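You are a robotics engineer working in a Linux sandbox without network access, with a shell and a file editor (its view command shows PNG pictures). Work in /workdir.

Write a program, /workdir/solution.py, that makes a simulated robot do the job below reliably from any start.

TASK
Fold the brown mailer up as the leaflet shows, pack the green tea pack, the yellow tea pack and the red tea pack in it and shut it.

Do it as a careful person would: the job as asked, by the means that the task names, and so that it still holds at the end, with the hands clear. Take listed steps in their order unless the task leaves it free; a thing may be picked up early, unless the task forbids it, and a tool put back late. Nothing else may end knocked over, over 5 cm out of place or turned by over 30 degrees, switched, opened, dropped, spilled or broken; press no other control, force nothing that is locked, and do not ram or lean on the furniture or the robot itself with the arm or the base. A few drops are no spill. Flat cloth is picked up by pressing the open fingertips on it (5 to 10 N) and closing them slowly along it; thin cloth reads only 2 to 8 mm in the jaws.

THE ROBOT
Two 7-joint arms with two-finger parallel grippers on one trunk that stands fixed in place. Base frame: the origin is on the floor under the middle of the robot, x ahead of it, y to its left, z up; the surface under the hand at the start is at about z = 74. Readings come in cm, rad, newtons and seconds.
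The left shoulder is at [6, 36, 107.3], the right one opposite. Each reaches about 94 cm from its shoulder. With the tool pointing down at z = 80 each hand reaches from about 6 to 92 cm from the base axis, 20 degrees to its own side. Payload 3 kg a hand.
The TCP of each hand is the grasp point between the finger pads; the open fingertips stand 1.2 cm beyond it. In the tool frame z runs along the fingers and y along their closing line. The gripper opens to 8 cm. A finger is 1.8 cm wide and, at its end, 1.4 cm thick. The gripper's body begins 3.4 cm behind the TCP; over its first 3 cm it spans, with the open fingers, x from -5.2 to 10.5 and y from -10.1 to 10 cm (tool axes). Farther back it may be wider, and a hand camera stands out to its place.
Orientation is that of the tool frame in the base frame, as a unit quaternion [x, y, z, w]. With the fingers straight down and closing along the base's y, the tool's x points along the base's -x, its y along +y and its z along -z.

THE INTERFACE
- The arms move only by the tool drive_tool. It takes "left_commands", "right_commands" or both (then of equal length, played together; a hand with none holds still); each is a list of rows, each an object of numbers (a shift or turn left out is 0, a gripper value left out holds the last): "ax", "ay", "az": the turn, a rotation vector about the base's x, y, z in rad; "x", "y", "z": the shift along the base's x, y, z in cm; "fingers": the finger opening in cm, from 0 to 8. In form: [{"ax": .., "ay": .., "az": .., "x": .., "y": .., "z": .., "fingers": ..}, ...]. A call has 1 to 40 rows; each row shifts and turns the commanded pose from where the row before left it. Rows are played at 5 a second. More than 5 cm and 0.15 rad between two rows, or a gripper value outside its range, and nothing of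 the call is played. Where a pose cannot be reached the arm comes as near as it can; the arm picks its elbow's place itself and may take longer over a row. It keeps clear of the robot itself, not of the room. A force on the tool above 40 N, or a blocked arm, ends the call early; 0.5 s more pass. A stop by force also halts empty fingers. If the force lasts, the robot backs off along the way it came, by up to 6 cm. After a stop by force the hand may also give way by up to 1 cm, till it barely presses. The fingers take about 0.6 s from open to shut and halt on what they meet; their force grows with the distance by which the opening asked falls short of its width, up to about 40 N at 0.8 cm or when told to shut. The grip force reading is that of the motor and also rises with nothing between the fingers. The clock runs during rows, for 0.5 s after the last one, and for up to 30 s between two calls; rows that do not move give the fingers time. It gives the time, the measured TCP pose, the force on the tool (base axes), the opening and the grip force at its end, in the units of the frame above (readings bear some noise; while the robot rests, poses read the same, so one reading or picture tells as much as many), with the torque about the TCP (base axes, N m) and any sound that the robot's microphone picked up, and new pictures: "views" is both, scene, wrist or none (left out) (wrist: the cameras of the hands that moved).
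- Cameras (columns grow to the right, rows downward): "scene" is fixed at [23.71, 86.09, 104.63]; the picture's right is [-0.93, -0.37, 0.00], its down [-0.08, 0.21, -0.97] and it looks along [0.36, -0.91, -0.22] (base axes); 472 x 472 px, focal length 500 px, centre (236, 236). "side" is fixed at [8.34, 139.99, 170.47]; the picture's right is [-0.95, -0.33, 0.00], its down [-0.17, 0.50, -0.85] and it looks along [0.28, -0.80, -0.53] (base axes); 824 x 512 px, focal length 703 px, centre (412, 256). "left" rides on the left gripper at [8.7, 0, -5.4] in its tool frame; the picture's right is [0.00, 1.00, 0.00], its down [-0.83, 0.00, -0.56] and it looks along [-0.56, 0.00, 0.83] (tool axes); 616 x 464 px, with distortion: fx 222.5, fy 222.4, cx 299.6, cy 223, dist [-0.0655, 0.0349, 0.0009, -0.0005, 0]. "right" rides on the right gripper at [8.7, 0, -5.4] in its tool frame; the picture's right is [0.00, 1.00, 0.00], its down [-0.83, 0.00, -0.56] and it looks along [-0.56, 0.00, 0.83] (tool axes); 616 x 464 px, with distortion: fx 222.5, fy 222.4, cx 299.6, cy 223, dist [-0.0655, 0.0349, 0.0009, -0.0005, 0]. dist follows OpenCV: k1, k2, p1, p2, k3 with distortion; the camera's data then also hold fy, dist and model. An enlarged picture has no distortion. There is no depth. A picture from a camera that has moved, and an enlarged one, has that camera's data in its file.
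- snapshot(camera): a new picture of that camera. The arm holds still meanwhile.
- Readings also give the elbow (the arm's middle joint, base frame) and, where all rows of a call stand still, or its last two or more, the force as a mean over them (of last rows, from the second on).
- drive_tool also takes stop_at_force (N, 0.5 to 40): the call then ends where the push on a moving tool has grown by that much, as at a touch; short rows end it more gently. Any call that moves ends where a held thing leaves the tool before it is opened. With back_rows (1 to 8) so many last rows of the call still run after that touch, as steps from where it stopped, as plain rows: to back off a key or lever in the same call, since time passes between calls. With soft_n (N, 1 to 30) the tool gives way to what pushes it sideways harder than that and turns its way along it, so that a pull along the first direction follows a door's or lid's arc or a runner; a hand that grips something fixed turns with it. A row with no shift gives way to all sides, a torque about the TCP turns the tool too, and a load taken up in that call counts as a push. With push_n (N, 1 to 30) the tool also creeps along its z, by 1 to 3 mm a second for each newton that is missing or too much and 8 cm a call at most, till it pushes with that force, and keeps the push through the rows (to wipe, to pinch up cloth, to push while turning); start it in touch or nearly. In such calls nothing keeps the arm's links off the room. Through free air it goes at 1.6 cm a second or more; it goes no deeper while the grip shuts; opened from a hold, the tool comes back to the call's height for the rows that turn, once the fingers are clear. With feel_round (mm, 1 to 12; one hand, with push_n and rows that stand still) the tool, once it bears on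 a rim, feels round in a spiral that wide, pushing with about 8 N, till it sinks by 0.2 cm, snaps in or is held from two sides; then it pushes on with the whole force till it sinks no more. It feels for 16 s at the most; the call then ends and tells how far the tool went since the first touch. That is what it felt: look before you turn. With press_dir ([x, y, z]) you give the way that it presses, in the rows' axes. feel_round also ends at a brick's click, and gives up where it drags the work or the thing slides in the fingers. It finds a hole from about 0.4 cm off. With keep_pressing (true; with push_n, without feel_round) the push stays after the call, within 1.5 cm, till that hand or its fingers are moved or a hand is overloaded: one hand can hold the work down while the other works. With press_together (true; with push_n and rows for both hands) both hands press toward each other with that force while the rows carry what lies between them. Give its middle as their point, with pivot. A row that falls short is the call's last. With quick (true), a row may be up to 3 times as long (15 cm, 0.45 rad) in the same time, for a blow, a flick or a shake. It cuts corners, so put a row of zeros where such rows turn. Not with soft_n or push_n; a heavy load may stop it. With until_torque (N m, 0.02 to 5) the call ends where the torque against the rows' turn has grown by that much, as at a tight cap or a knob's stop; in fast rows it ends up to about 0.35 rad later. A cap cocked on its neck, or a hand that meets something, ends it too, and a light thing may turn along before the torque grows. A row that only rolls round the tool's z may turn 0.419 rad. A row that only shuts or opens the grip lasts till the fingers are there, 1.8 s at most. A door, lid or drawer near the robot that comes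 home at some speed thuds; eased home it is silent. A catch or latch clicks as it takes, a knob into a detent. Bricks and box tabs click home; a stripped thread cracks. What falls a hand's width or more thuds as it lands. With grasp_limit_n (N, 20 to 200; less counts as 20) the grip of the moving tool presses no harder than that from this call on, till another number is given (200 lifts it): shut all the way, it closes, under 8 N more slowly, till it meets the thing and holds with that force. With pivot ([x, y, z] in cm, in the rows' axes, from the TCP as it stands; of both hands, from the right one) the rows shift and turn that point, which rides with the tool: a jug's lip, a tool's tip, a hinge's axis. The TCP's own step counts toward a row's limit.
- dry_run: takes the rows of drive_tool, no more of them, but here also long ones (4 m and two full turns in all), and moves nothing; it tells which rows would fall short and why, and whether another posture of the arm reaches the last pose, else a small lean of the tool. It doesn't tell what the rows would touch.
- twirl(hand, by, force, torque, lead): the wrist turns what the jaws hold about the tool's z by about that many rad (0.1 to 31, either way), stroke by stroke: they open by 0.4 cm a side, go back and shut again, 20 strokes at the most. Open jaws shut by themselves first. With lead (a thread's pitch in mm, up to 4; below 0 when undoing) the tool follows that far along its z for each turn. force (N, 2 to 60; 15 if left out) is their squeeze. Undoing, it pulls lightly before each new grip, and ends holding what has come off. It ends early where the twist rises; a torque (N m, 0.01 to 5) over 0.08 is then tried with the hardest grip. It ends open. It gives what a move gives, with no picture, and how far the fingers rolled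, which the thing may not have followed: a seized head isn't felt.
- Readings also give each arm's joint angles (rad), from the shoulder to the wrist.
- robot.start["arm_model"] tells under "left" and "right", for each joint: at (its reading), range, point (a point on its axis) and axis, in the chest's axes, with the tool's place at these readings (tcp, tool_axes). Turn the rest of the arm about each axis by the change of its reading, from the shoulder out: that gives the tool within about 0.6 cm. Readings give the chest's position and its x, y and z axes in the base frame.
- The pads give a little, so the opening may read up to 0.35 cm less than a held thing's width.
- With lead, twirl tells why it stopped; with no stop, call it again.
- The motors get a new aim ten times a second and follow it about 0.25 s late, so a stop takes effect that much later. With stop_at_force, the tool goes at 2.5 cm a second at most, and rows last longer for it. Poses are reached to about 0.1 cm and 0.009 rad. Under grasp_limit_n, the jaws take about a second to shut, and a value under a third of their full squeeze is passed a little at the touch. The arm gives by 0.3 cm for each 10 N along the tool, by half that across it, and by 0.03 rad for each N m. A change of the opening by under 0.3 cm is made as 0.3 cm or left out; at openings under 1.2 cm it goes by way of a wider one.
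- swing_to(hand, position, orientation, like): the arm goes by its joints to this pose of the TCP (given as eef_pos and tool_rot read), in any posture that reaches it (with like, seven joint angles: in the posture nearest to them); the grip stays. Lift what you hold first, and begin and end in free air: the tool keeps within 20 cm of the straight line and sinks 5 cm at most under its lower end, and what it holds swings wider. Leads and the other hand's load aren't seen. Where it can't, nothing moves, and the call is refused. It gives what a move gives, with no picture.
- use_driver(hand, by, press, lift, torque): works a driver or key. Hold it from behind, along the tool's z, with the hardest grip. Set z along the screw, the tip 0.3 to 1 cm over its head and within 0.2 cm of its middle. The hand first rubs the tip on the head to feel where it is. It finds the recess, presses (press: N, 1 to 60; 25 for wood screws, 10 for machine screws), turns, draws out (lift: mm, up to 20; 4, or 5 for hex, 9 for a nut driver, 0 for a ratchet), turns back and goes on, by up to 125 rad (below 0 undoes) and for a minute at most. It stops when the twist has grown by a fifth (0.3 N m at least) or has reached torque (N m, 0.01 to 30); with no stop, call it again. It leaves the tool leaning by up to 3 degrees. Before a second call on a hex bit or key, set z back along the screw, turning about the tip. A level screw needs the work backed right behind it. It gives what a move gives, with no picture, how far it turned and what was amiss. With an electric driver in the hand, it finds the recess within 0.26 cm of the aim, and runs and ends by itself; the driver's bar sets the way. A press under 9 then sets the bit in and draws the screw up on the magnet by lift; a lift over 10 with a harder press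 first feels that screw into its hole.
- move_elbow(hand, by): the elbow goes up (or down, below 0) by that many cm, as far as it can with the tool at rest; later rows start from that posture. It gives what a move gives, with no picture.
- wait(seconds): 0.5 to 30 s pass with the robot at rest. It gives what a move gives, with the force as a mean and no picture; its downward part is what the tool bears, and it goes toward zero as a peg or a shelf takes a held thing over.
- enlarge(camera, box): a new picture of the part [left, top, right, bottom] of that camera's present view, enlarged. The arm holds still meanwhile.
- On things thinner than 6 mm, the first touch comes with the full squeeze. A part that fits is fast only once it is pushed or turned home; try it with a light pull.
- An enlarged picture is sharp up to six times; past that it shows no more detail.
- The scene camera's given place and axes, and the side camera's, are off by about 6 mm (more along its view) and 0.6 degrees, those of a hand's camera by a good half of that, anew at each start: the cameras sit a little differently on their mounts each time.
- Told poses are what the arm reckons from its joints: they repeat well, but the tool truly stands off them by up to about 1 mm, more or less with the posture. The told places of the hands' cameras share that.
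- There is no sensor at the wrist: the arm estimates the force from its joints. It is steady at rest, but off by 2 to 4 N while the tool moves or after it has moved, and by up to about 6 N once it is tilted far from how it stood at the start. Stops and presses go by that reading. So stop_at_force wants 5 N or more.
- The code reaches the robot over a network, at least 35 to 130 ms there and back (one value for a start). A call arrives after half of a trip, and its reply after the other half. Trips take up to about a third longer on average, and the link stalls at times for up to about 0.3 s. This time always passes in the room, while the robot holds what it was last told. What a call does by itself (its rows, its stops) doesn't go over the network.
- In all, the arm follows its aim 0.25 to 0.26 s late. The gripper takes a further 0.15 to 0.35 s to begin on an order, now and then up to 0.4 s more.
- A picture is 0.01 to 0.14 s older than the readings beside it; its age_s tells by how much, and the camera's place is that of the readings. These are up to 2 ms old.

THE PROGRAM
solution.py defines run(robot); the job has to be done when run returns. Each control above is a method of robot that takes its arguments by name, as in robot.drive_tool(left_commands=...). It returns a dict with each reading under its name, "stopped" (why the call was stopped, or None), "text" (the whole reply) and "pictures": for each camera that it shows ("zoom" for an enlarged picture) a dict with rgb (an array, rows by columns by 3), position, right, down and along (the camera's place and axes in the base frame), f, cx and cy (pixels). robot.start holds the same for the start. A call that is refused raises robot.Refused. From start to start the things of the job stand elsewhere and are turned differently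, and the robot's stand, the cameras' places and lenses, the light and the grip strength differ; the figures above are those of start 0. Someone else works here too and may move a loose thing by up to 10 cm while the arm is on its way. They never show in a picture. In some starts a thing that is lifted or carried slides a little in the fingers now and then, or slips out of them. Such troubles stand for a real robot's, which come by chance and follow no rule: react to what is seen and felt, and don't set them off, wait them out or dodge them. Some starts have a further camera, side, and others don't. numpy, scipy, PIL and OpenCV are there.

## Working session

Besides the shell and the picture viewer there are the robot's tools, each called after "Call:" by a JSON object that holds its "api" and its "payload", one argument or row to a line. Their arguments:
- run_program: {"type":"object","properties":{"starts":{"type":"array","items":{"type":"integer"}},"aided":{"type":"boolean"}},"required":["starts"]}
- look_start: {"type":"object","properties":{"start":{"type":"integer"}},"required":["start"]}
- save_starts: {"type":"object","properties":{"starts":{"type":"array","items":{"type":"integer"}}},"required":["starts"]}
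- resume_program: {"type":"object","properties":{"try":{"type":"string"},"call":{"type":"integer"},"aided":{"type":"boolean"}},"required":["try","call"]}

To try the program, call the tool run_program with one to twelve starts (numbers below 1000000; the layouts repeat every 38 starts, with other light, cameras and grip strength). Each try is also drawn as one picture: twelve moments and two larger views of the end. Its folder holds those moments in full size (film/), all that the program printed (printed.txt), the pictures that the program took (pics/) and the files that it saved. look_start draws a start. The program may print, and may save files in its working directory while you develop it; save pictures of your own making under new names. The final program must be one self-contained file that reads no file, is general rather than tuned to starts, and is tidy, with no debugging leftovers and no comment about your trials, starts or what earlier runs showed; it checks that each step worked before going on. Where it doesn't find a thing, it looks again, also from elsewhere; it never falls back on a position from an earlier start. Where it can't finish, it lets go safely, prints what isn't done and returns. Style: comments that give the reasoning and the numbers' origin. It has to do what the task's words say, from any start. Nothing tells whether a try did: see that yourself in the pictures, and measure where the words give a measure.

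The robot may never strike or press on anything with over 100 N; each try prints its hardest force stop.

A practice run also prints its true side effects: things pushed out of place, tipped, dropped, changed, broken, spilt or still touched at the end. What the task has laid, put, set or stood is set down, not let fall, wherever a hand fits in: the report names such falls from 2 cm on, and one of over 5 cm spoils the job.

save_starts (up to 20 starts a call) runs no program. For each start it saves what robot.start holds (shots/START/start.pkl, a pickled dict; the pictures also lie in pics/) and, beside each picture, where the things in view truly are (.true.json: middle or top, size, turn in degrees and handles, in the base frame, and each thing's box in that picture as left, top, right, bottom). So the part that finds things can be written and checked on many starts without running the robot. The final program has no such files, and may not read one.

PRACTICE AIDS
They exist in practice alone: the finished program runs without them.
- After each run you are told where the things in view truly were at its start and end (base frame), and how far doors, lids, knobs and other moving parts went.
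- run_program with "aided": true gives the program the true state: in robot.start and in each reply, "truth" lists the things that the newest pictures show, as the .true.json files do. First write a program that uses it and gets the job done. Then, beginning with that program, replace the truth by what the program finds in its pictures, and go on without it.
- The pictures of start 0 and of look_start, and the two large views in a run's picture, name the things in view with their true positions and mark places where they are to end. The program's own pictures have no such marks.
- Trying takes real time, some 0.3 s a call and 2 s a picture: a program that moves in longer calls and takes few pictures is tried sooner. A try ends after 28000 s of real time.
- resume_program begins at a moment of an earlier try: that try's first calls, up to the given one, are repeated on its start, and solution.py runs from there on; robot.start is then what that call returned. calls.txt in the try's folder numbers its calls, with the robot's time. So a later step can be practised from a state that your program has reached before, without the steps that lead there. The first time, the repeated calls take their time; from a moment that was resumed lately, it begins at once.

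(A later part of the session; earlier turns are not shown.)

View /workdir/m1.png

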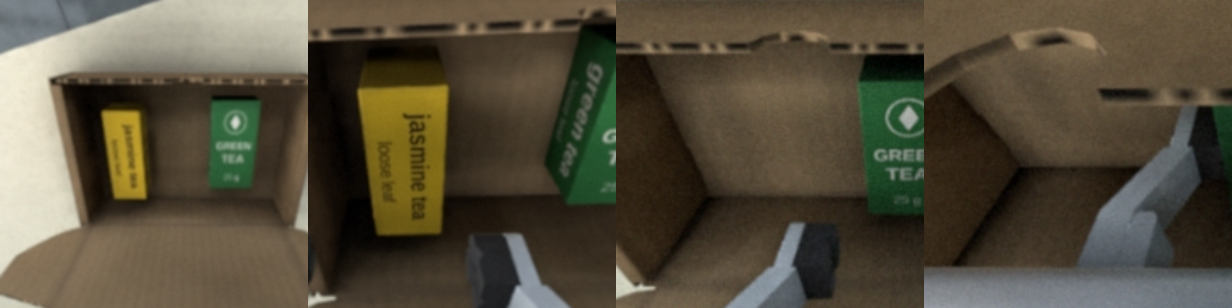

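```bash
cd /workdir && wc -l p?.py && cat mk
```

```text
  188 p1.py
  183 p2.py
  201 p3.py
  171 p4.py
  326 p5.py
  419 p6.py
    6 pm.py
 1494 total
#!/bin/bash
# mk            final program ; mk dev [e.py]   with instrumentation ; mk res RUN CALL [e.py]  resume build
cd /workdir; cat p1.py p2.py p3.py p4.py p5.py p6.py > solution.py
if [ "$1" = dev ]; then echo "STATE=None" >> solution.py; cat dev.py $2 >> solution.py; fi
if [ "$1" = res ]; then cat model.py >> solution.py; python - $2 $3 >> solution.py <<'P'
import sys,glob
L=[l for l in open(glob.glob('runs/%s*'%sys.argv[1])[0]+'/states.txt') if int(l.split()[0])<=int(sys.argv[2])]
print('STATE=%s; N0=%s'%(L[-1].split(' ',1)[1].strip(),sys.argv[2]))
P
cat dev.py $4 >> solution.py; fi
```

```bash
cd /workdir && cat p1.py p2.py
```

```text
"""Fold the mailer from its flat blank, pack the three tea packs in it and shut it.

The hand cameras find everything by laying a jointed model of the mailer on the
outline of its colour. The work then goes: packs out of the way, blank slid to where
both arms reach it, ears, front and back wall, side walls with their tabs, packs,
wings, tuck and lid. A crease keeps about 58 % of the angle it was held at, so
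whatever has to stand by itself is overbent first.

Lengths are in cm, angles in degrees and forces in N.
"""
from collections import Counter
from contextlib import suppress
from functools import partial
from itertools import product

import cv2
import numpy as np
from scipy.ndimage import map_coordinates
from scipy.optimize import brentq, least_squares
from scipy.spatial.transform import Rotation as Rot

HANDS = ('left', 'right')
TABLE = 74.0
EX, EY, EZ = np.eye(3)

# The gripper. Where the robot's description has no figure, it is read off the pictures.
TIP = np.array([0, 0, 1.2])     # middle of the fingertips in the tool frame
FINGER = 1.35                   # thickness of a fingertip
PALM = 4.6                      # from the fingertips to the gripper's body
NEAREST, REACH = 35, 77         # level distances from the shoulder that suit the fingers straight down

# The mailer, measured on top views of the blank. Its frame has the origin under the
# middle of the floor, X along the long side and Y toward the lid.
HALF = 0.15                     # half the card's thickness
SIDE_X, WALL_Y = 9.83, 5.91     # creases round the floor
EAR_X, EAR_LENGTH = 9.48, 5.47  # the ears' creases, and from there to their ends
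SIDE_LENGTH = 12.07             # outer wall, top strip and inner wall lying flat
WING_X = 8.72                   # the wings' creases
LID_LENGTH, TUCK_LENGTH = 11.44, 5.16
LID_HINGE = np.array([0, WALL_Y, 5.94])             # with the back wall upright
BLANK_MIDDLE, BLANK_RADIUS = (0, 4.9, 0), 24.4      # the circle round the flat blank

PACKS = ('green', 'yellow', 'red')
PACK_SIZE = (4.0, 7.6, 3.0)


class Trouble(Exception):
    """A step did not work out; the text says how."""


# ---------------------------------------------------------------- geometry

def vec(*v):
    return np.array(v, float)


def unit(v):
    return np.asarray(v, float) / np.linalg.norm(v)


def sind(a):
    return np.sin(np.radians(a))


def cosd(a):
    return np.cos(np.radians(a))


def wrap(a):
    return (a + 180) % 360 - 180


def turn(axis, angle):
    return Rot.from_rotvec(unit(axis) * np.radians(angle))


def steps(a, b, size):
    return np.linspace(a, b, 1 + max(1, int(np.ceil(abs(b - a) / size))))


def path(*stops, size=3):
    """Tuples on the straight legs between these, without the first."""
    stops = np.array(stops, float)
    return [a + (b - a) * t for a, b in zip(stops, stops[1:])
            for t in steps(0, 1, size / max(1e-3, abs(b - a).max()))[1:]]


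def to_segment(p, a, b):
    """Distance, seen from above, of a point from the segment a-b."""
    p, d = np.subtract(p[:2], a[:2]), np.subtract(b[:2], a[:2])
    return np.linalg.norm(p - d * np.clip(p @ d / max(d @ d, 1e-9), 0, 1))


def tool(camera, lean=0, toward=None):
    """Fingers down with the hand's camera on this side; then the wrist leans that way, or toward."""
    x = unit(camera)
    upright = Rot.from_matrix(np.c_[x, np.cross(x, EZ), -EZ])
    return turn(np.cross(EZ, camera if toward is None else toward), lean) * upright


def hand_at(side):
    """The hand that works on the mailer's right (+1) or left (-1) side."""
    return 'right' if side > 0 else 'left'


def other(hand):
    return 'right' if hand == 'left' else 'left'


class Frame:
    def __init__(self, origin, rotation):
        self.p, self.R = np.asarray(origin, float), rotation

    @staticmethod
    def flat(x, y, yaw):
        return Frame((x, y, TABLE), turn(EZ, yaw))

    @property
    def yaw(self):
        x = self.R.apply(EX)
        return np.degrees(np.arctan2(x[1], x[0]))

    def __call__(self, points):
        return self.p + self.R.apply(points)

    def local(self, points):
        return self.R.inv().apply(points - self.p)

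    def about(self, point, axis, angle):
        R = self.R * turn(axis, angle)
        return Frame(self(point) - R.apply(point), R)

    def at(self, point, R, tool_point=TIP, opening=None):
        """The waypoint that brings a point of the tool to a point of this frame."""
        R = self.R * R
        return self(point) - R.apply(tool_point), R, opening


ORIGIN = Frame((0, 0, 0), Rot.identity())


def wall_frame(F, sy, angle):
    """The front (-1) or back (+1) wall raised from flat."""
    return F.about((0, sy * WALL_Y, HALF), sy * EX, angle)


def mailer(angles):
    """The mailer's panels, each a frame and the corners of a convex slab in it.

    A crease that is not in angles lies flat.
    """
    panels = []

    def add(F, outline, sx=1, sy=1):
        panels.append((F, vec(*[(sx * x, sy * y, z) for x, y in outline for z in (0, 2 * HALF)])))

    def both(half):
        return half + [(-x, y) for x, y in half]

    def fold(F, crease, side, x):
        return F.about((side * x, 0, HALF), -side * EY, angles.get(crease, 0))

    walls = {sy: wall_frame(ORIGIN, sy, angles.get(('wall', sy), 0)) for sy in (-1, 1)}
    lid = walls[1].about((0, 11.7, HALF), EX, angles.get('lid', 0))
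    tuck = lid.about((0, 23.14, HALF), EX, angles.get('tuck', 0))
    add(ORIGIN, both([(SIDE_X, -WALL_Y), (SIDE_X, WALL_Y)]))
    add(lid, both([(WING_X, 11.7), (WING_X, 23.14)]))
    add(tuck, both([(8.2, 23.14), (8.15, 26.5), (7.75, 27.45), (7.1, 28.05), (6, 28.3)]))
    for s in (-1, 1):
        add(walls[s], both([(EAR_X, WALL_Y), (EAR_X, 11.7)]), 1, s)
        for sy in (-1, 1):
            add(fold(walls[sy], ('ear', s, sy), s, EAR_X),
                [(EAR_X, 6.15), (14.95, 6.15), (14.95, 9.9), (12.5, 11.3), (EAR_X, 11.45)], s, sy)
        add(fold(lid, ('wing', s), s, WING_X),
            [(WING_X, 12), (10.2, 12.6), (11.2, 13.4), (12.4, 15), (13.5, 16.8), (13.5, 20.8), (WING_X, 22.5)], s)
        F = ORIGIN
        for name, x0, y0, x1, y1 in (('outer', SIDE_X, 6, 15.63, 6), ('top', 15.63, 5.55, 16.31, 5.55),
                                     ('inner', 16.31, 5.55, 21.95, 5.3)):
            F = fold(F, (name, s), s, x0)
            add(F, [(x0, -y0), (x0, y0), (x1, -y1), (x1, y1)], s)
    return panels


def block(size):
    """A pack as a model of one slab; its sizes take the place of the angles."""
    return [(ORIGIN, vec(*product((-0.5, 0.5), (-0.5, 0.5), (0, 1))) * [size[k] for k in 'xyz'])]


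# ---------------------------------------------------------------- moving

def home(hand):
    """Where a hand waits and turns its wrist: clear of the other, its camera on the whole table."""
    side = 1 if hand == 'left' else -1
    return vec(49, 31 * side, TABLE + 33), tool(vec(-cosd(30), side * sind(30), 0), -12), 8


# Joint angles of either arm at home, worked out from the arm's model: the elbow straight up,
# 19 cm outward and 19 cm inward.
ELBOW_UP = (0.06, -0.23, 0.08, 2.29, -0.06, 1.27, -0.36)
ELBOW_OUT = (-1.6, 0.74, 1.97, 2.24, -0.66, 1.52, 0.17)
ELBOW_IN = (-1.21, -0.7, 1.17, 2.26, 0.51, 1.41, -0.86)


def raised(waypoint, by):
    return (waypoint[0] + by * EZ, *waypoint[1:])


def nearest(way, p):
    return int(np.argmin([np.linalg.norm(waypoint[0] - p) for waypoint in way]))


class Arms:
    """Both arms, driven by waypoints (place, rotation, opening); None keeps what is there."""

    def __init__(self, robot):
        self.robot, self.reading = robot, robot.start
        chest, axes = vec(*robot.start['chest position']), vec(*robot.start['chest axes'])
        model = robot.start['arm_model']
        self.shoulder = {h: chest + vec(*model[h]['point'][0]) @ axes for h in HANDS}
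        self.wrist_range = {h: np.degrees(model[h]['range'][6]) for h in HANDS}
        self.aim = {h: self.pose(h) for h in HANDS}
        self.clicks = 0

    def call(self, name, **arguments):
        try:
            reply = getattr(self.robot, name)(**arguments)
        except self.robot.Refused as refusal:
            raise Trouble(f'{name} was refused: {refusal}')
        if 'left_eef_pos' in reply:
            self.reading = reply
            self.clicks += sum(line.count('click') for line in reply['text'].split('\n') if line.startswith('heard'))
        return reply

    def pose(self, hand):
        return vec(*self.reading[hand + '_eef_pos']), Rot.from_quat(self.reading[hand + '_tool_rot'])

    def opening(self, hand):
        return self.reading[hand + '_opening']

    def reach(self, hand, p):
        return np.linalg.norm(np.subtract(p[:2], self.shoulder[hand][:2]))

    def wait(self, seconds):
        self.call('wait', seconds=seconds)

    def rows(self, ways, step, swing):
        """The rows that take the hands through their waypoints in step, and where they end."""
        rows, now = {h: [] for h in ways}, {h: self.aim[h] for h in ways}
        for i in range(max(map(len, ways.values()))):
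            legs = {}
            for h, way in ways.items():
                p, R, opening = (*way[min(i, len(way) - 1)], None)[:3]
                p, R = now[h][0] if p is None else p, now[h][1] if R is None else R
                legs[h] = (p - now[h][0], (R * now[h][1].inv()).as_rotvec(), opening)
                now[h] = (p, R)
            n = max(1, *(int(np.ceil(max(np.linalg.norm(d) / step, np.linalg.norm(r) / swing) - 1e-6))
                         for d, r, _ in legs.values()))
            for h, (d, r, opening) in legs.items():
                row = dict(zip(('x', 'y', 'z', 'ax', 'ay', 'az'), map(float, np.r_[d, r] / n)))
                if opening is not None:
                    row['fingers'] = float(opening)
                rows[h] += [row] * n
        return rows, now

    def go(self, ways, step=3.0, swing=0.13, rest=1, feel=False, **options):
        """Drive {hand: waypoint or list of them} at step cm and swing rad a row.

        A stop is trouble, unless the move is meant to feel for something: then it gives False.
        """
        ways = {h: w if isinstance(w, list) else [w] for h, w in ways.items()}
        rows, end = self.rows(ways, step, swing)
        rows = {h + '_commands': r + [{'x': 0.0}] * rest for h, r in rows.items()}
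        for i in range(0, len(next(iter(rows.values()))), 40):
            reply = self.call('drive_tool', **{k: r[i:i + 40] for k, r in rows.items()}, **options)
            why = reply['stopped'] or ('out of reach' in reply['text'] and 'a pose was out of reach')
            if why:
                # After a stop the robot counts on from the measured poses of both hands.
                self.aim = {h: self.pose(h) for h in HANDS}
                if 'left the tool' in why and all(self.opening(h) > 2.5 for h in ways):
                    # Card that has touched both open jaws counts as held; losing it does no harm.
                    return self.go({h: w[nearest(w, self.aim[h][0]):] for h, w in ways.items()},
                                   step, swing, rest, feel, **options)
                if feel and reply['stopped']:
                    return False
                raise Trouble(why)
        self.aim.update(end)
        for h in ways:      # a wrist at its stop falls short without a word
            if (self.pose(h)[1] * end[h][1].inv()).magnitude() > 0.12:
                raise Trouble(f'the {h} wrist cannot turn as it should')
        return True

    def resync(self, hand):
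        """In free air, count on from where the hand is: under a heavy load the robot lets its aim creep."""
        if np.linalg.norm(self.pose(hand)[0] - self.aim[hand][0]) > 0.25:
            self.aim[hand] = self.pose(hand)[0], self.aim[hand][1]

    def grip(self, hand, opening):
        # Only ever with the arm still: jaws that close on yielding card in a move read as a lost load.
        rows = [{'fingers': float(opening)}] * 5
        if self.call('drive_tool', **{hand + '_commands': rows})['stopped']:
            self.aim = {h: self.pose(h) for h in HANDS}
            raise Trouble(self.reading['stopped'])

    def holds_card(self, hand):
        return 0.12 < self.opening(hand) < 0.9      # empty jaws read 0, one ply of card 0.26

    def pinch(self, hand, what):
        self.grip(hand, 0)
        if not self.holds_card(hand):
            raise Trouble(f'the {hand} hand has not got the {what}')

    def lift(self, hands, height):
        ways = {h: (vec(*self.aim[h][0][:2], TABLE + height), None)
                for h in hands if self.aim[h][0][2] < TABLE + height - 0.1}
        if ways:
            self.go(ways)

    def winding(self, hand, p, R):
        """How the tool gets from its aim to this pose with the last joint staying in its range.

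        Gives the tilt, the twist about the fingers and that joint's angle in the end. The joint
        has to make up for the shoulder's turn too, and counts the other way in the left arm.
        """
        p0, R0 = self.aim[hand]
        z0, z1 = R0.apply(EZ), R.apply(EZ)
        axis = np.cross(z0, z1)
        tilt = Rot.from_rotvec(axis / max(np.linalg.norm(axis), 1e-9) * np.arctan2(np.linalg.norm(axis), z0 @ z1))
        twist = np.degrees(((tilt * R0).inv() * R).as_rotvec()[2])
        sense = 1 if hand == 'left' else -1
        joint = np.degrees(self.reading[hand + '_joint angles'][6]) \
            - sense * (twist + self.bearing(hand, p) - self.bearing(hand, p0))
        turns = np.round((joint - self.wrist_range[hand].mean()) / 360)
        return tilt, twist + sense * 360 * turns, joint - 360 * turns

    def bearing(self, hand, p):
        d = p - self.shoulder[hand]
        return np.degrees(np.arctan2(d[1], d[0]))

    def wrist_room(self, hand, way):
        """How far the last joint stays from its stops along these waypoints."""
        joint = np.unwrap([self.winding(hand, *w[:2])[2] for w in way], period=360)
        low, high = self.wrist_range[hand]
        return min(joint.min() - low, high - joint.max())

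    def flight(self, hand, waypoint):
        """Waypoints of a straight move through free air, the wrist turning the way it can."""
        p, R, opening = waypoint
        p0, R0 = self.aim[hand]
        tilt, twist, _ = self.winding(hand, p, R)
        return [(p0 + (p - p0) * t, Rot.from_rotvec(tilt.as_rotvec() * t) * R0 * turn(EZ, twist * t), opening)
                for t in steps(0, 1, 1 / 6)[1:]]

    def reachable(self, ways):
        """The robot's own verdict on going from home through these waypoints, both hands at once."""
        rows, _ = self.rows({h: self.flight(h, (home(h)[0], way[0][1], None)) + [raised(way[0], 8)] + way
                             for h, way in ways.items()}, 100, 3)
        return 'fall short' not in self.call('dry_run', **{h + '_commands': r for h, r in rows.items()})['text']

    def fly(self, ways):
        self.go({h: self.flight(h, w) for h, w in ways.items()}, step=4.8, swing=0.148, rest=2)
        for h in ways:
            self.resync(h)

    def settle(self, hand, posture=ELBOW_UP):
        """At home, put the arm into a known posture; the elbow wanders as the rows add up."""
        if abs(np.subtract(self.reading[hand + '_joint angles'], posture)).max() > 0.12:
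            p, R, _ = home(hand)
            self.call('swing_to', hand=hand, position=p.tolist(), orientation=R.as_quat().tolist(), like=list(posture))
            self.aim[hand] = p, R
```

```bash
cd /workdir && cat p3.py p4.py
```

```text
# ---------------------------------------------------------------- seeing

class Camera:
    """What is learnt about a hand camera: the bare table's tone, and how it sits off its told place."""

    def __init__(self):
        self.table_tone = None
        self.mount = np.zeros(6)


class View:
    """One picture of a hand camera, freed of its distortion."""

    def __init__(self, picture, camera, hand_frame, opening):
        self.camera = camera
        self.p = vec(*picture['position'])
        self.axes = np.c_[picture['right'], picture['down'], picture['along']]
        self.f = vec(picture['f'], picture['fy'])
        self.c = vec(picture['cx'], picture['cy']) - 0.5    # counted from the first pixel's middle
        lens = vec((self.f[0], 0, self.c[0]), (0, self.f[1], self.c[1]), (0, 0, 1)), vec(*picture['dist'])
        rgb = cv2.GaussianBlur(cv2.undistort(picture['rgb'], *lens).astype('f4'), (0, 0), 0.8)
        # Ratios of the channels tell the colour whatever the light; the 4 tames the grain in the dark.
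        r, g, b = np.moveaxis(np.log(rgb + 4), 2, 0)
        self.tone = np.dstack([r - b, r - g, g])
        self.masks = {}
        # The picture's lower part shows the gripper itself, here as boxes a little too large.
        own = [vec(*product((-6, 2.4), (-11, 11), (-3.5, -8)))]
        own += [vec(*[(x * wide, s * (opening / 2 + y), z) for x in (-1, 1)
                      for wide, back, z in ((1.2, 1.8, 1.5), (1.6, 3.3, -3.4)) for y in (-0.3, back)])
                for s in (-1, 1)]
        self.free = cv2.erode(cv2.undistort(np.ones(r.shape, 'u1'), *lens), np.ones((5, 5)), borderValue=0)
        self.free[self.render(hand_frame, [(ORIGIN, corners) for corners in own]) > 0] = 0

    def inside(self, points, mount=None):
        """Points of the base frame in the camera's own."""
        mount = self.camera.mount if mount is None else mount
        return ((points - self.p) @ self.axes - mount[:3]) @ Rot.from_rotvec(mount[3:]).as_matrix()

    def project(self, points, mount=None):
        q = self.inside(points, mount)
        return q[..., :2] / np.maximum(q[..., 2:], 0.5) * self.f + self.c

    def sample(self, image, pixels, unseen=0.0):
        """The image at these pixels; unseen where they are off the picture or on the gripper."""
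        u, v = np.moveaxis(np.rint(pixels).astype(int), -1, 0)
        seen = (u >= 0) & (u < image.shape[1]) & (v >= 0) & (v < image.shape[0])
        u, v = u * seen, v * seen
        return np.where(seen & (self.free[v, u] > 0), image[v, u], unseen)

    def learn_table_tone(self):
        """Most of the middle of the table is bare, and nothing on it is both as bright and as grey."""
        pixels = self.project(ground(np.arange(52, 76), np.arange(-50, 51))).reshape(-1, 2)
        tone = np.stack([self.sample(self.tone[..., i], pixels, np.nan) for i in range(3)], 1)
        tone = tone[tone[:, 2] > np.nanpercentile(tone[:, 2], 80) - 0.3]
        self.camera.table_tone = np.median(tone[tone[:, 0] < np.percentile(tone[:, 0], 25) + 0.1], 0)

    def mask(self, colour):
        """1 where the picture has this colour, with soft edges.

        Against the table, log(red/blue) and log(red/green) are 0.30 and 0.14 on the card (up to
        twice that inside the box), 1.2 and 0.16 on yellow, 0.8 and 0.8 on red, -0.25 and -0.55
        on green. The limits lie about half way, so that edges stay where they are.
        """
        if colour not in self.masks:
            a, b, light = np.moveaxis(self.tone - self.camera.table_tone, 2, 0)
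            found = {'table': (a > -0.1) & (a < 0.16) & (abs(b) < 0.08) & (abs(light + 0.1) < 0.45),
                     'brown': (a > 0.16) & (a < 0.8) & (b > 0.05) & (b > 0.25 * a) & (b < 0.4),
                     'yellow': (a > 0.6) & (b < 0.25 * a),
                     'red': (b > 0.38) & (b > 0.65 * a),
                     'green': (b < -0.25) & (b < 1.2 * a)}[colour]
            found = cv2.medianBlur(found.astype('u1'), 3) * self.free
            if colour in PACKS:     # one convex patch, with the print on it filled in
                joined = cv2.morphologyEx(found, cv2.MORPH_CLOSE, np.ones((5, 5)))
                patches = cv2.findContours(joined, cv2.RETR_EXTERNAL, cv2.CHAIN_APPROX_SIMPLE)[0]
                found = np.zeros_like(found)
                for patch in sorted(patches, key=cv2.contourArea)[-1:]:
                    if cv2.contourArea(patch) > 30:
                        cv2.fillConvexPoly(found, cv2.convexHull(patch), 1)
            self.masks[colour] = cv2.GaussianBlur(found.astype('f4'), (0, 0), 0.8)
        return self.masks[colour]

    def hull(self, F, panel):
        """A slab's corners that bound its picture, in order, and their pixels; cut off 1 cm from the lens."""
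        G, corners = panel
        depth = self.inside(F(G(corners)))[:, 2] - 1
        i, j = np.nonzero((depth > 0)[:, None] & (depth <= 0))
        cut = corners[i] + (corners[j] - corners[i]) * (depth[i] / (depth[i] - depth[j]))[:, None]
        corners = np.r_[corners[depth > 0], cut]
        if not len(corners):
            return corners, corners[:, :2]
        pixels = self.project(F(G(corners)))
        order = cv2.convexHull(pixels.astype('f4'), returnPoints=False)[:, 0]
        return corners[order], pixels[order]

    def render(self, F, panels):
        image = np.zeros(self.tone.shape[:2], 'u1')
        for panel in panels:
            pixels = self.hull(F, panel)[1]
            if len(pixels):
                cv2.fillConvexPoly(image, np.rint(pixels * 16).astype('i4'), 1, shift=4)
        return image

    def overlap(self, F, panels, colour):
        """What the model and the colour have in common, as a share of all that either covers."""
        both = self.render(F, panels) * self.free, self.mask(colour)
        return np.minimum(*both).sum() / max(1, np.maximum(*both).sum())

    def edges(self, F, panels, colour, reach):
        """Points on the model's outline, and where within reach of each the colour really ends.

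        Gives for those that found an edge: their panel, their place in it, the edge's pixel and
        the outward normal in cm a pixel; then the number of points that were in sight.
        """
        index, points, normals = [], [], []
        for k, panel in enumerate(panels):
            corners, pixels = self.hull(F, panel)
            for a, b, d in zip(corners, np.roll(corners, -1, 0), np.roll(pixels, -1, 0) - pixels):
                if np.linalg.norm(d) > 3:
                    for t in steps(0, 1, 0.4 / np.linalg.norm(b - a))[1:-1]:
                        index.append(k)
                        points.append(a + (b - a) * t)
                        normals.append(unit((d[1], -d[0])))
        index, points, normals = np.array(index, int), np.reshape(points, (-1, 3)), np.reshape(normals, (-1, 2))
        placed = place(F, panels, index, points)
        pixels, scale = self.project(placed), self.f[0] / self.inside(placed)[:, 2:]
        # Not on the outline are edges with more of the model beyond them, and the slits between panels.
        model = self.render(F, panels)
        keep = np.all([self.sample(model, pixels + normals * np.maximum(d * scale, 2), 1) == 0
                       for d in (0.2, 0.5, 0.8)] + [self.sample(self.free, pixels - 4 * normals) > 0], 0)
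        index, points, pixels, normals, scale = (x[keep] for x in (index, points, pixels, normals, scale))
        offsets = np.linspace(-reach, reach, 41)
        line = pixels[:, None] + offsets[:, None] * (normals * scale)[:, None]
        level = map_coordinates(self.mask(colour), [line[..., 1], line[..., 0]], order=1, mode='nearest') - 0.5
        ends = (level[:, :-1] > 0) & (level[:, 1:] <= 0)
        rows, k = np.arange(len(index)), np.where(ends, abs(offsets[:-1]), np.inf).argmin(1)
        share = level[rows, k] / np.maximum(level[rows, k] - level[rows, k + 1], 1e-6)
        edge = line[rows, k] + share[:, None] * (line[rows, k + 1] - line[rows, k])
        return (*(x[ends[rows, k]] for x in (index, points, edge, normals / scale)), len(index))


def ground(xs, ys, height=0):
    """A grid of points on the table."""
    return np.stack(np.broadcast_arrays(vec(*xs)[:, None], vec(*ys), TABLE + height), -1)


def place(F, panels, index, points):
    """Points given in the frames of their panels, in the base frame."""
    R, p = vec(*[G.R.as_matrix() for G, _ in panels]), vec(*[G.p for G, _ in panels])
    return (np.einsum('nij,nj->ni', R[index], points) + p[index]) @ F.R.as_matrix().T + F.p


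def candidates(views, panels, colour, xs, ys, yaws):
    """Poses on a grid at which most of the model falls on its colour: the best of some turns, best first."""
    points = np.vstack([G(share * V + (1 - share) * V.mean(0))[::2] for G, V in panels for share in (0.85, 0.4)])
    grid = ground(xs, ys).reshape(-1, 1, 3)

    def cover(yaw):
        seen = [v.sample(v.mask(colour), v.project(grid + turn(EZ, yaw).apply(points)), np.nan) for v in views]
        return np.nan_to_num(np.fmax.reduce(seen), nan=0.7).mean(1)

    score = vec(*map(cover, yaws))
    best = score.max(1)
    peaks = [i for i in np.argsort(-best) if best[i] >= max(best[i - 1], best[(i + 1) % len(best)])]
    return [Frame.flat(*grid[score[i].argmax(), 0, :2], yaws[i]) for i in peaks[:5]]


def fit(views, model, angles, colour, F, loose=(), cameras=()):
    """Slide and turn a model on the table till its outline lies on the colour's edges.

    The loose angles and the mounts of the cameras are fitted along. Gives the frame, the
    angles and the share of the outline that was found within 0.25 cm.
    """
    first = np.r_[F.p[:2], F.yaw, [angles.get(k, 0) for k in loose], [m for c in cameras for m in c.mount]]
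    # What keeps values in place that the pictures say little about: an edge point is good to
    # 0.1 cm, a mount to 0.3 cm and 0.006 rad by the robot's description.
    spread = np.r_[3, 3, 10, [10] * len(loose), ([0.3] * 3 + [0.006] * 3) * len(cameras)]
    expected = np.r_[first[:3 + len(loose)], np.zeros(6 * len(cameras))]
    rigid = model(angles)

    def unpack(x):
        bent = {**angles, **dict(zip(loose, x[3:]))}
        mounts = dict(zip(cameras, x[3 + len(loose):].reshape(-1, 6)))
        return Frame.flat(*x[:3]), bent, model(bent) if loose else rigid, mounts

    def misses(x, edges):
        G, _, panels, mounts = unpack(x)
        return np.concatenate([((v.project(place(G, panels, index, points), mounts.get(v.camera)) - edge) * normals).sum(1)
                               for v, (index, points, edge, normals, _) in zip(views, edges)])

    x = first
    for reach in (2.0, 1.2, 0.6, 0.5):
        F, _, panels, _ = unpack(x)
        edges = [v.edges(F, panels, colour, reach) for v in views]
        x = least_squares(lambda x: np.r_[misses(x, edges), 0.1 * (x - expected) / spread], x,
                          loss='cauchy', f_scale=reach / 4, x_scale=spread, max_nfev=12).x
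        F, angles_now, _, mounts = unpack(x)
        for camera, mount in mounts.items():
            camera.mount = mount
    return F, angles_now, (abs(misses(x, edges)) < 0.25).sum() / max(20, sum(e[-1] for e in edges))


class Job(Arms):
    """The arms together with what their cameras have found out."""

    def __init__(self, robot):
        super().__init__(robot)
        self.cameras = {h: Camera() for h in HANDS}
        self.F = None           # the mailer's frame
        self.angles = {}        # its creases
        self.packs = {}         # colour: (frame, sizes)
        self.table = None       # near edge, leaflet's foot, right edge, left edge
        self.packed = []        # the colours that have been laid in the mailer
        self.load = None        # the hand that carries a pack, and the way it has come
        self.views = []         # the newest pictures of the whole mailer
        self.tried = Counter()  # how often each way of taking hold has been chosen

    def view(self, hand):
        picture = self.call('snapshot', camera=hand)['pictures'][hand]
        view = View(picture, self.cameras[hand], Frame(*self.pose(hand)), self.opening(hand))
        if view.camera.table_tone is None:
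            view.learn_table_tone()
        return view

    def ceiling(self):
        """The TCP's height at which the fingers pass over the mailer as it stands."""
        return 4 + max(6, *(G(V)[:, 2].max() for G, V in mailer(self.angles)))

    def park(self, hands=HANDS):
        hands = [h for h in hands if np.linalg.norm(self.aim[h][0] - home(h)[0]) > 0.5
                 or (self.aim[h][1] * home(h)[1].inv()).magnitude() > 0.05]
        if hands:
            self.lift(hands, self.ceiling())
            # Hands that are near each other part before they turn, and one that stood aside comes last.
            inner = [h for h in hands if abs(self.aim[h][0][1]) < abs(home(h)[0][1])] or hands
            self.go({h: (self.aim[h][0] + 0.6 * (home(h)[0] - self.aim[h][0]), None) for h in inner}, step=4.8)
            self.fly({h: home(h) for h in hands})
            for h in hands:
                self.settle(h)

    def hover(self, ways):
        """Bring the hands over these waypoints; wrists that have far to turn do so at home."""
        tops = {h: raised(w, max(0, TABLE + self.ceiling() - w[0][2])) for h, w in ways.items()}
        turning = [h for h in ways if abs(self.winding(h, *tops[h][:2])[1]) > 25]
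        self.lift(ways, self.ceiling())
        if turning:
            self.park(turning)
            self.fly({h: (home(h)[0], *tops[h][1:]) for h in turning})
        self.fly(tops)

    def approach(self, ways):
        """Go to waypoints by the mailer, making sure on the way that nobody has moved it."""
        self.hover(ways)
        self.confirm(ways)
        self.go(ways)
        self.confirm(ways)

    def confirm(self, hands):
        """Nine tenths of the outline show where they should; after a shift by 3 cm under half of it does."""
        edges = [self.view(h).edges(self.F, mailer(self.angles), 'brown', 0.7) for h in hands]
        if sum(len(e[0]) for e in edges) < 0.7 * max(1, sum(e[-1] for e in edges)):
            raise Trouble('the mailer is not where it was')

    def locate(self, views, loose=(), cameras=(), least=0.45):
        """Find the mailer where it was, or else anywhere on the middle of the table.

        A right fit finds 0.7 to 0.95 of the outline, a wrong one about 0.3.
        """
        tries = [fit(views, mailer, self.angles, 'brown', self.F, loose)] if self.F else []
        if not tries or tries[0][2] < 0.6:
            starts = candidates(views, mailer(self.angles), 'brown',
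                                np.arange(34, 82, 2), np.arange(-30, 31, 2), np.arange(0, 360, 5))
            tries += [fit(views, mailer, self.angles, 'brown', F, loose) for F in starts]
        F, angles, share = max(tries, key=lambda t: t[2])
        if cameras:
            F, angles, share = fit(views, mailer, angles, 'brown', F, loose, cameras)
        if share < least:
            raise Trouble('the mailer is not to be seen as it should be')
        self.F, self.angles = F, angles

    def measure(self, crease, choices):
        """Take for a crease the angle that explains the newest pictures best.

        A panel's outline shifts by some 10 pixels a degree, unless it stands before other card.
        One pixel a degree then decides for the angle that it should have.
        """
        def wrong(angle):
            panels = mailer({**self.angles, crease: angle})
            return sum((abs(v.render(self.F, panels) - v.mask('brown')) * v.free).sum() for v in self.views) \
                + abs(angle - self.angles.get(crease, 0))

        self.angles[crease] = min(choices, key=wrong)
        return self.angles[crease]

    def search(self, find, views):
        """Call find with these pictures from home, and as long as it fails, with new ones from further out."""
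        for forward, outward in ((14, 0), (0, 16), (14, 16)):
            with suppress(Trouble):
                return find(views)
            self.fly({h: (p + (forward, outward * np.sign(p[1]), 0), R, 8) for h in HANDS for p, R, _ in [home(h)]})
            views = [self.view(h) for h in HANDS]
            self.fly({h: home(h) for h in HANDS})
        return find(views)

    def look(self, sprung=(), cameras=()):
        """Take the hands home and find the mailer from there, with the creases that have sprung back."""
        self.park()
        self.views = [self.view(h) for h in HANDS]
        for crease in sprung:
            self.measure(crease, range(0, 95, 5))
        self.search(lambda views: self.locate(views, sprung, cameras), self.views)

    def face(self):
        """New pictures of the standing mailer, whose lid the fingers hide from home."""
        self.park()
        outward = {'left': vec(-sind(25), cosd(25), 0), 'right': vec(-sind(25), -cosd(25), 0)}
        self.fly({h: (vec(54, 0, TABLE + 33) + 27 * d, tool(d, 25), 8) for h, d in outward.items()})
        self.views = [self.view(h) for h in HANDS]
        self.fly({h: home(h) for h in HANDS})

    def survey(self):
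        """Find the mailer and the table, and how the cameras really sit.

        Their told places would put the blank off by half a centimetre. That error turns with the
        hand, so pictures of the blank from three sides give it away.
        """
        self.F, cameras = None, list(self.cameras.values())
        self.look(cameras=cameras)
        views, middle = list(self.views), self.F(BLANK_MIDDLE)
        middle = vec(np.clip(middle[0], 48, 60), np.clip(middle[1], -8, 8), TABLE)
        for bearing, height in ((100, 24), (55, 30)):
            outward = {'left': vec(cosd(bearing), sind(bearing), 0), 'right': vec(cosd(bearing), -sind(bearing), 0)}
            self.fly({h: (middle + 19 * d + height * EZ, tool(d), 8) for h, d in outward.items()})
            views += [self.view(h) for h in HANDS]
        self.locate(views, cameras=cameras, least=0.75)
        self.find_table()

    def find_table(self):
        xs, ys = np.arange(22, 112), np.arange(-80, 81)
        grid = ground(xs, ys)
        bare, brown = (np.max([v.sample(v.mask(c), v.project(grid)) for v in self.views], 0) > 0.5
                       for c in ('table', 'brown'))
        near = np.argmax(bare[:, abs(ys) < 50].mean(1) > 0.3)
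        across = bare[near + 3:near + 45].mean(0) > 0.3
        right, left = (s * min(abs(ys[(s * ys > 45) & ~across]), default=80) for s in (-1, 1))
        # The leaflet's paper looks like the table, but its lowest drawings are brown. They are seen
        # about 3 cm behind its foot.
        blank = np.max([v.sample(cv2.dilate(v.render(self.F, mailer(self.angles)), np.ones((7, 7))), v.project(grid))
                        for v in self.views], 0) > 0
        drawings = cv2.erode((brown & ~blank).astype('u1'), np.ones((3, 3)))[:, abs(ys) < 35].any(1)
        far = min(xs[drawings & (xs > xs[near] + 30)] - 4, default=None)
        if far is None:
            raise Trouble('the leaflet is not to be seen')
        self.table = (xs[near], far, right, left)

    def find_pack(self, colour, views):
        """Fit a pack on the table, on whichever face it lies; gives its frame and its sizes in that."""
        view = max(views, key=lambda v: v.mask(colour).sum())
        rows, columns = np.nonzero(view.mask(colour) > 0.5)
        if not len(rows):
            raise Trouble(f'the {colour} pack is not to be seen')
        ray = view.axes @ np.r_[(vec(columns.mean(), rows.mean()) - view.c) / view.f, 1]
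        x, y, _ = view.p + ray * (TABLE + 1.5 - view.p[2]) / ray[2]
        wide, long, high = PACK_SIZE
        tries = [fit([view], block, dict(zip('xyz', sizes)), colour, Frame.flat(x, y, yaw))
                 for sizes in (PACK_SIZE, (high, long, wide), (wide, high, long)) for yaw in (0, 45, 90, 135)]
        F, sizes, share = max(tries, key=lambda t: t[2] + 0.1 * (t[1]['z'] == high))
        if share < 0.6:
            raise Trouble(f'the {colour} pack is not to be seen clearly')
        self.packs[colour] = F, sizes
        return F, sizes
```

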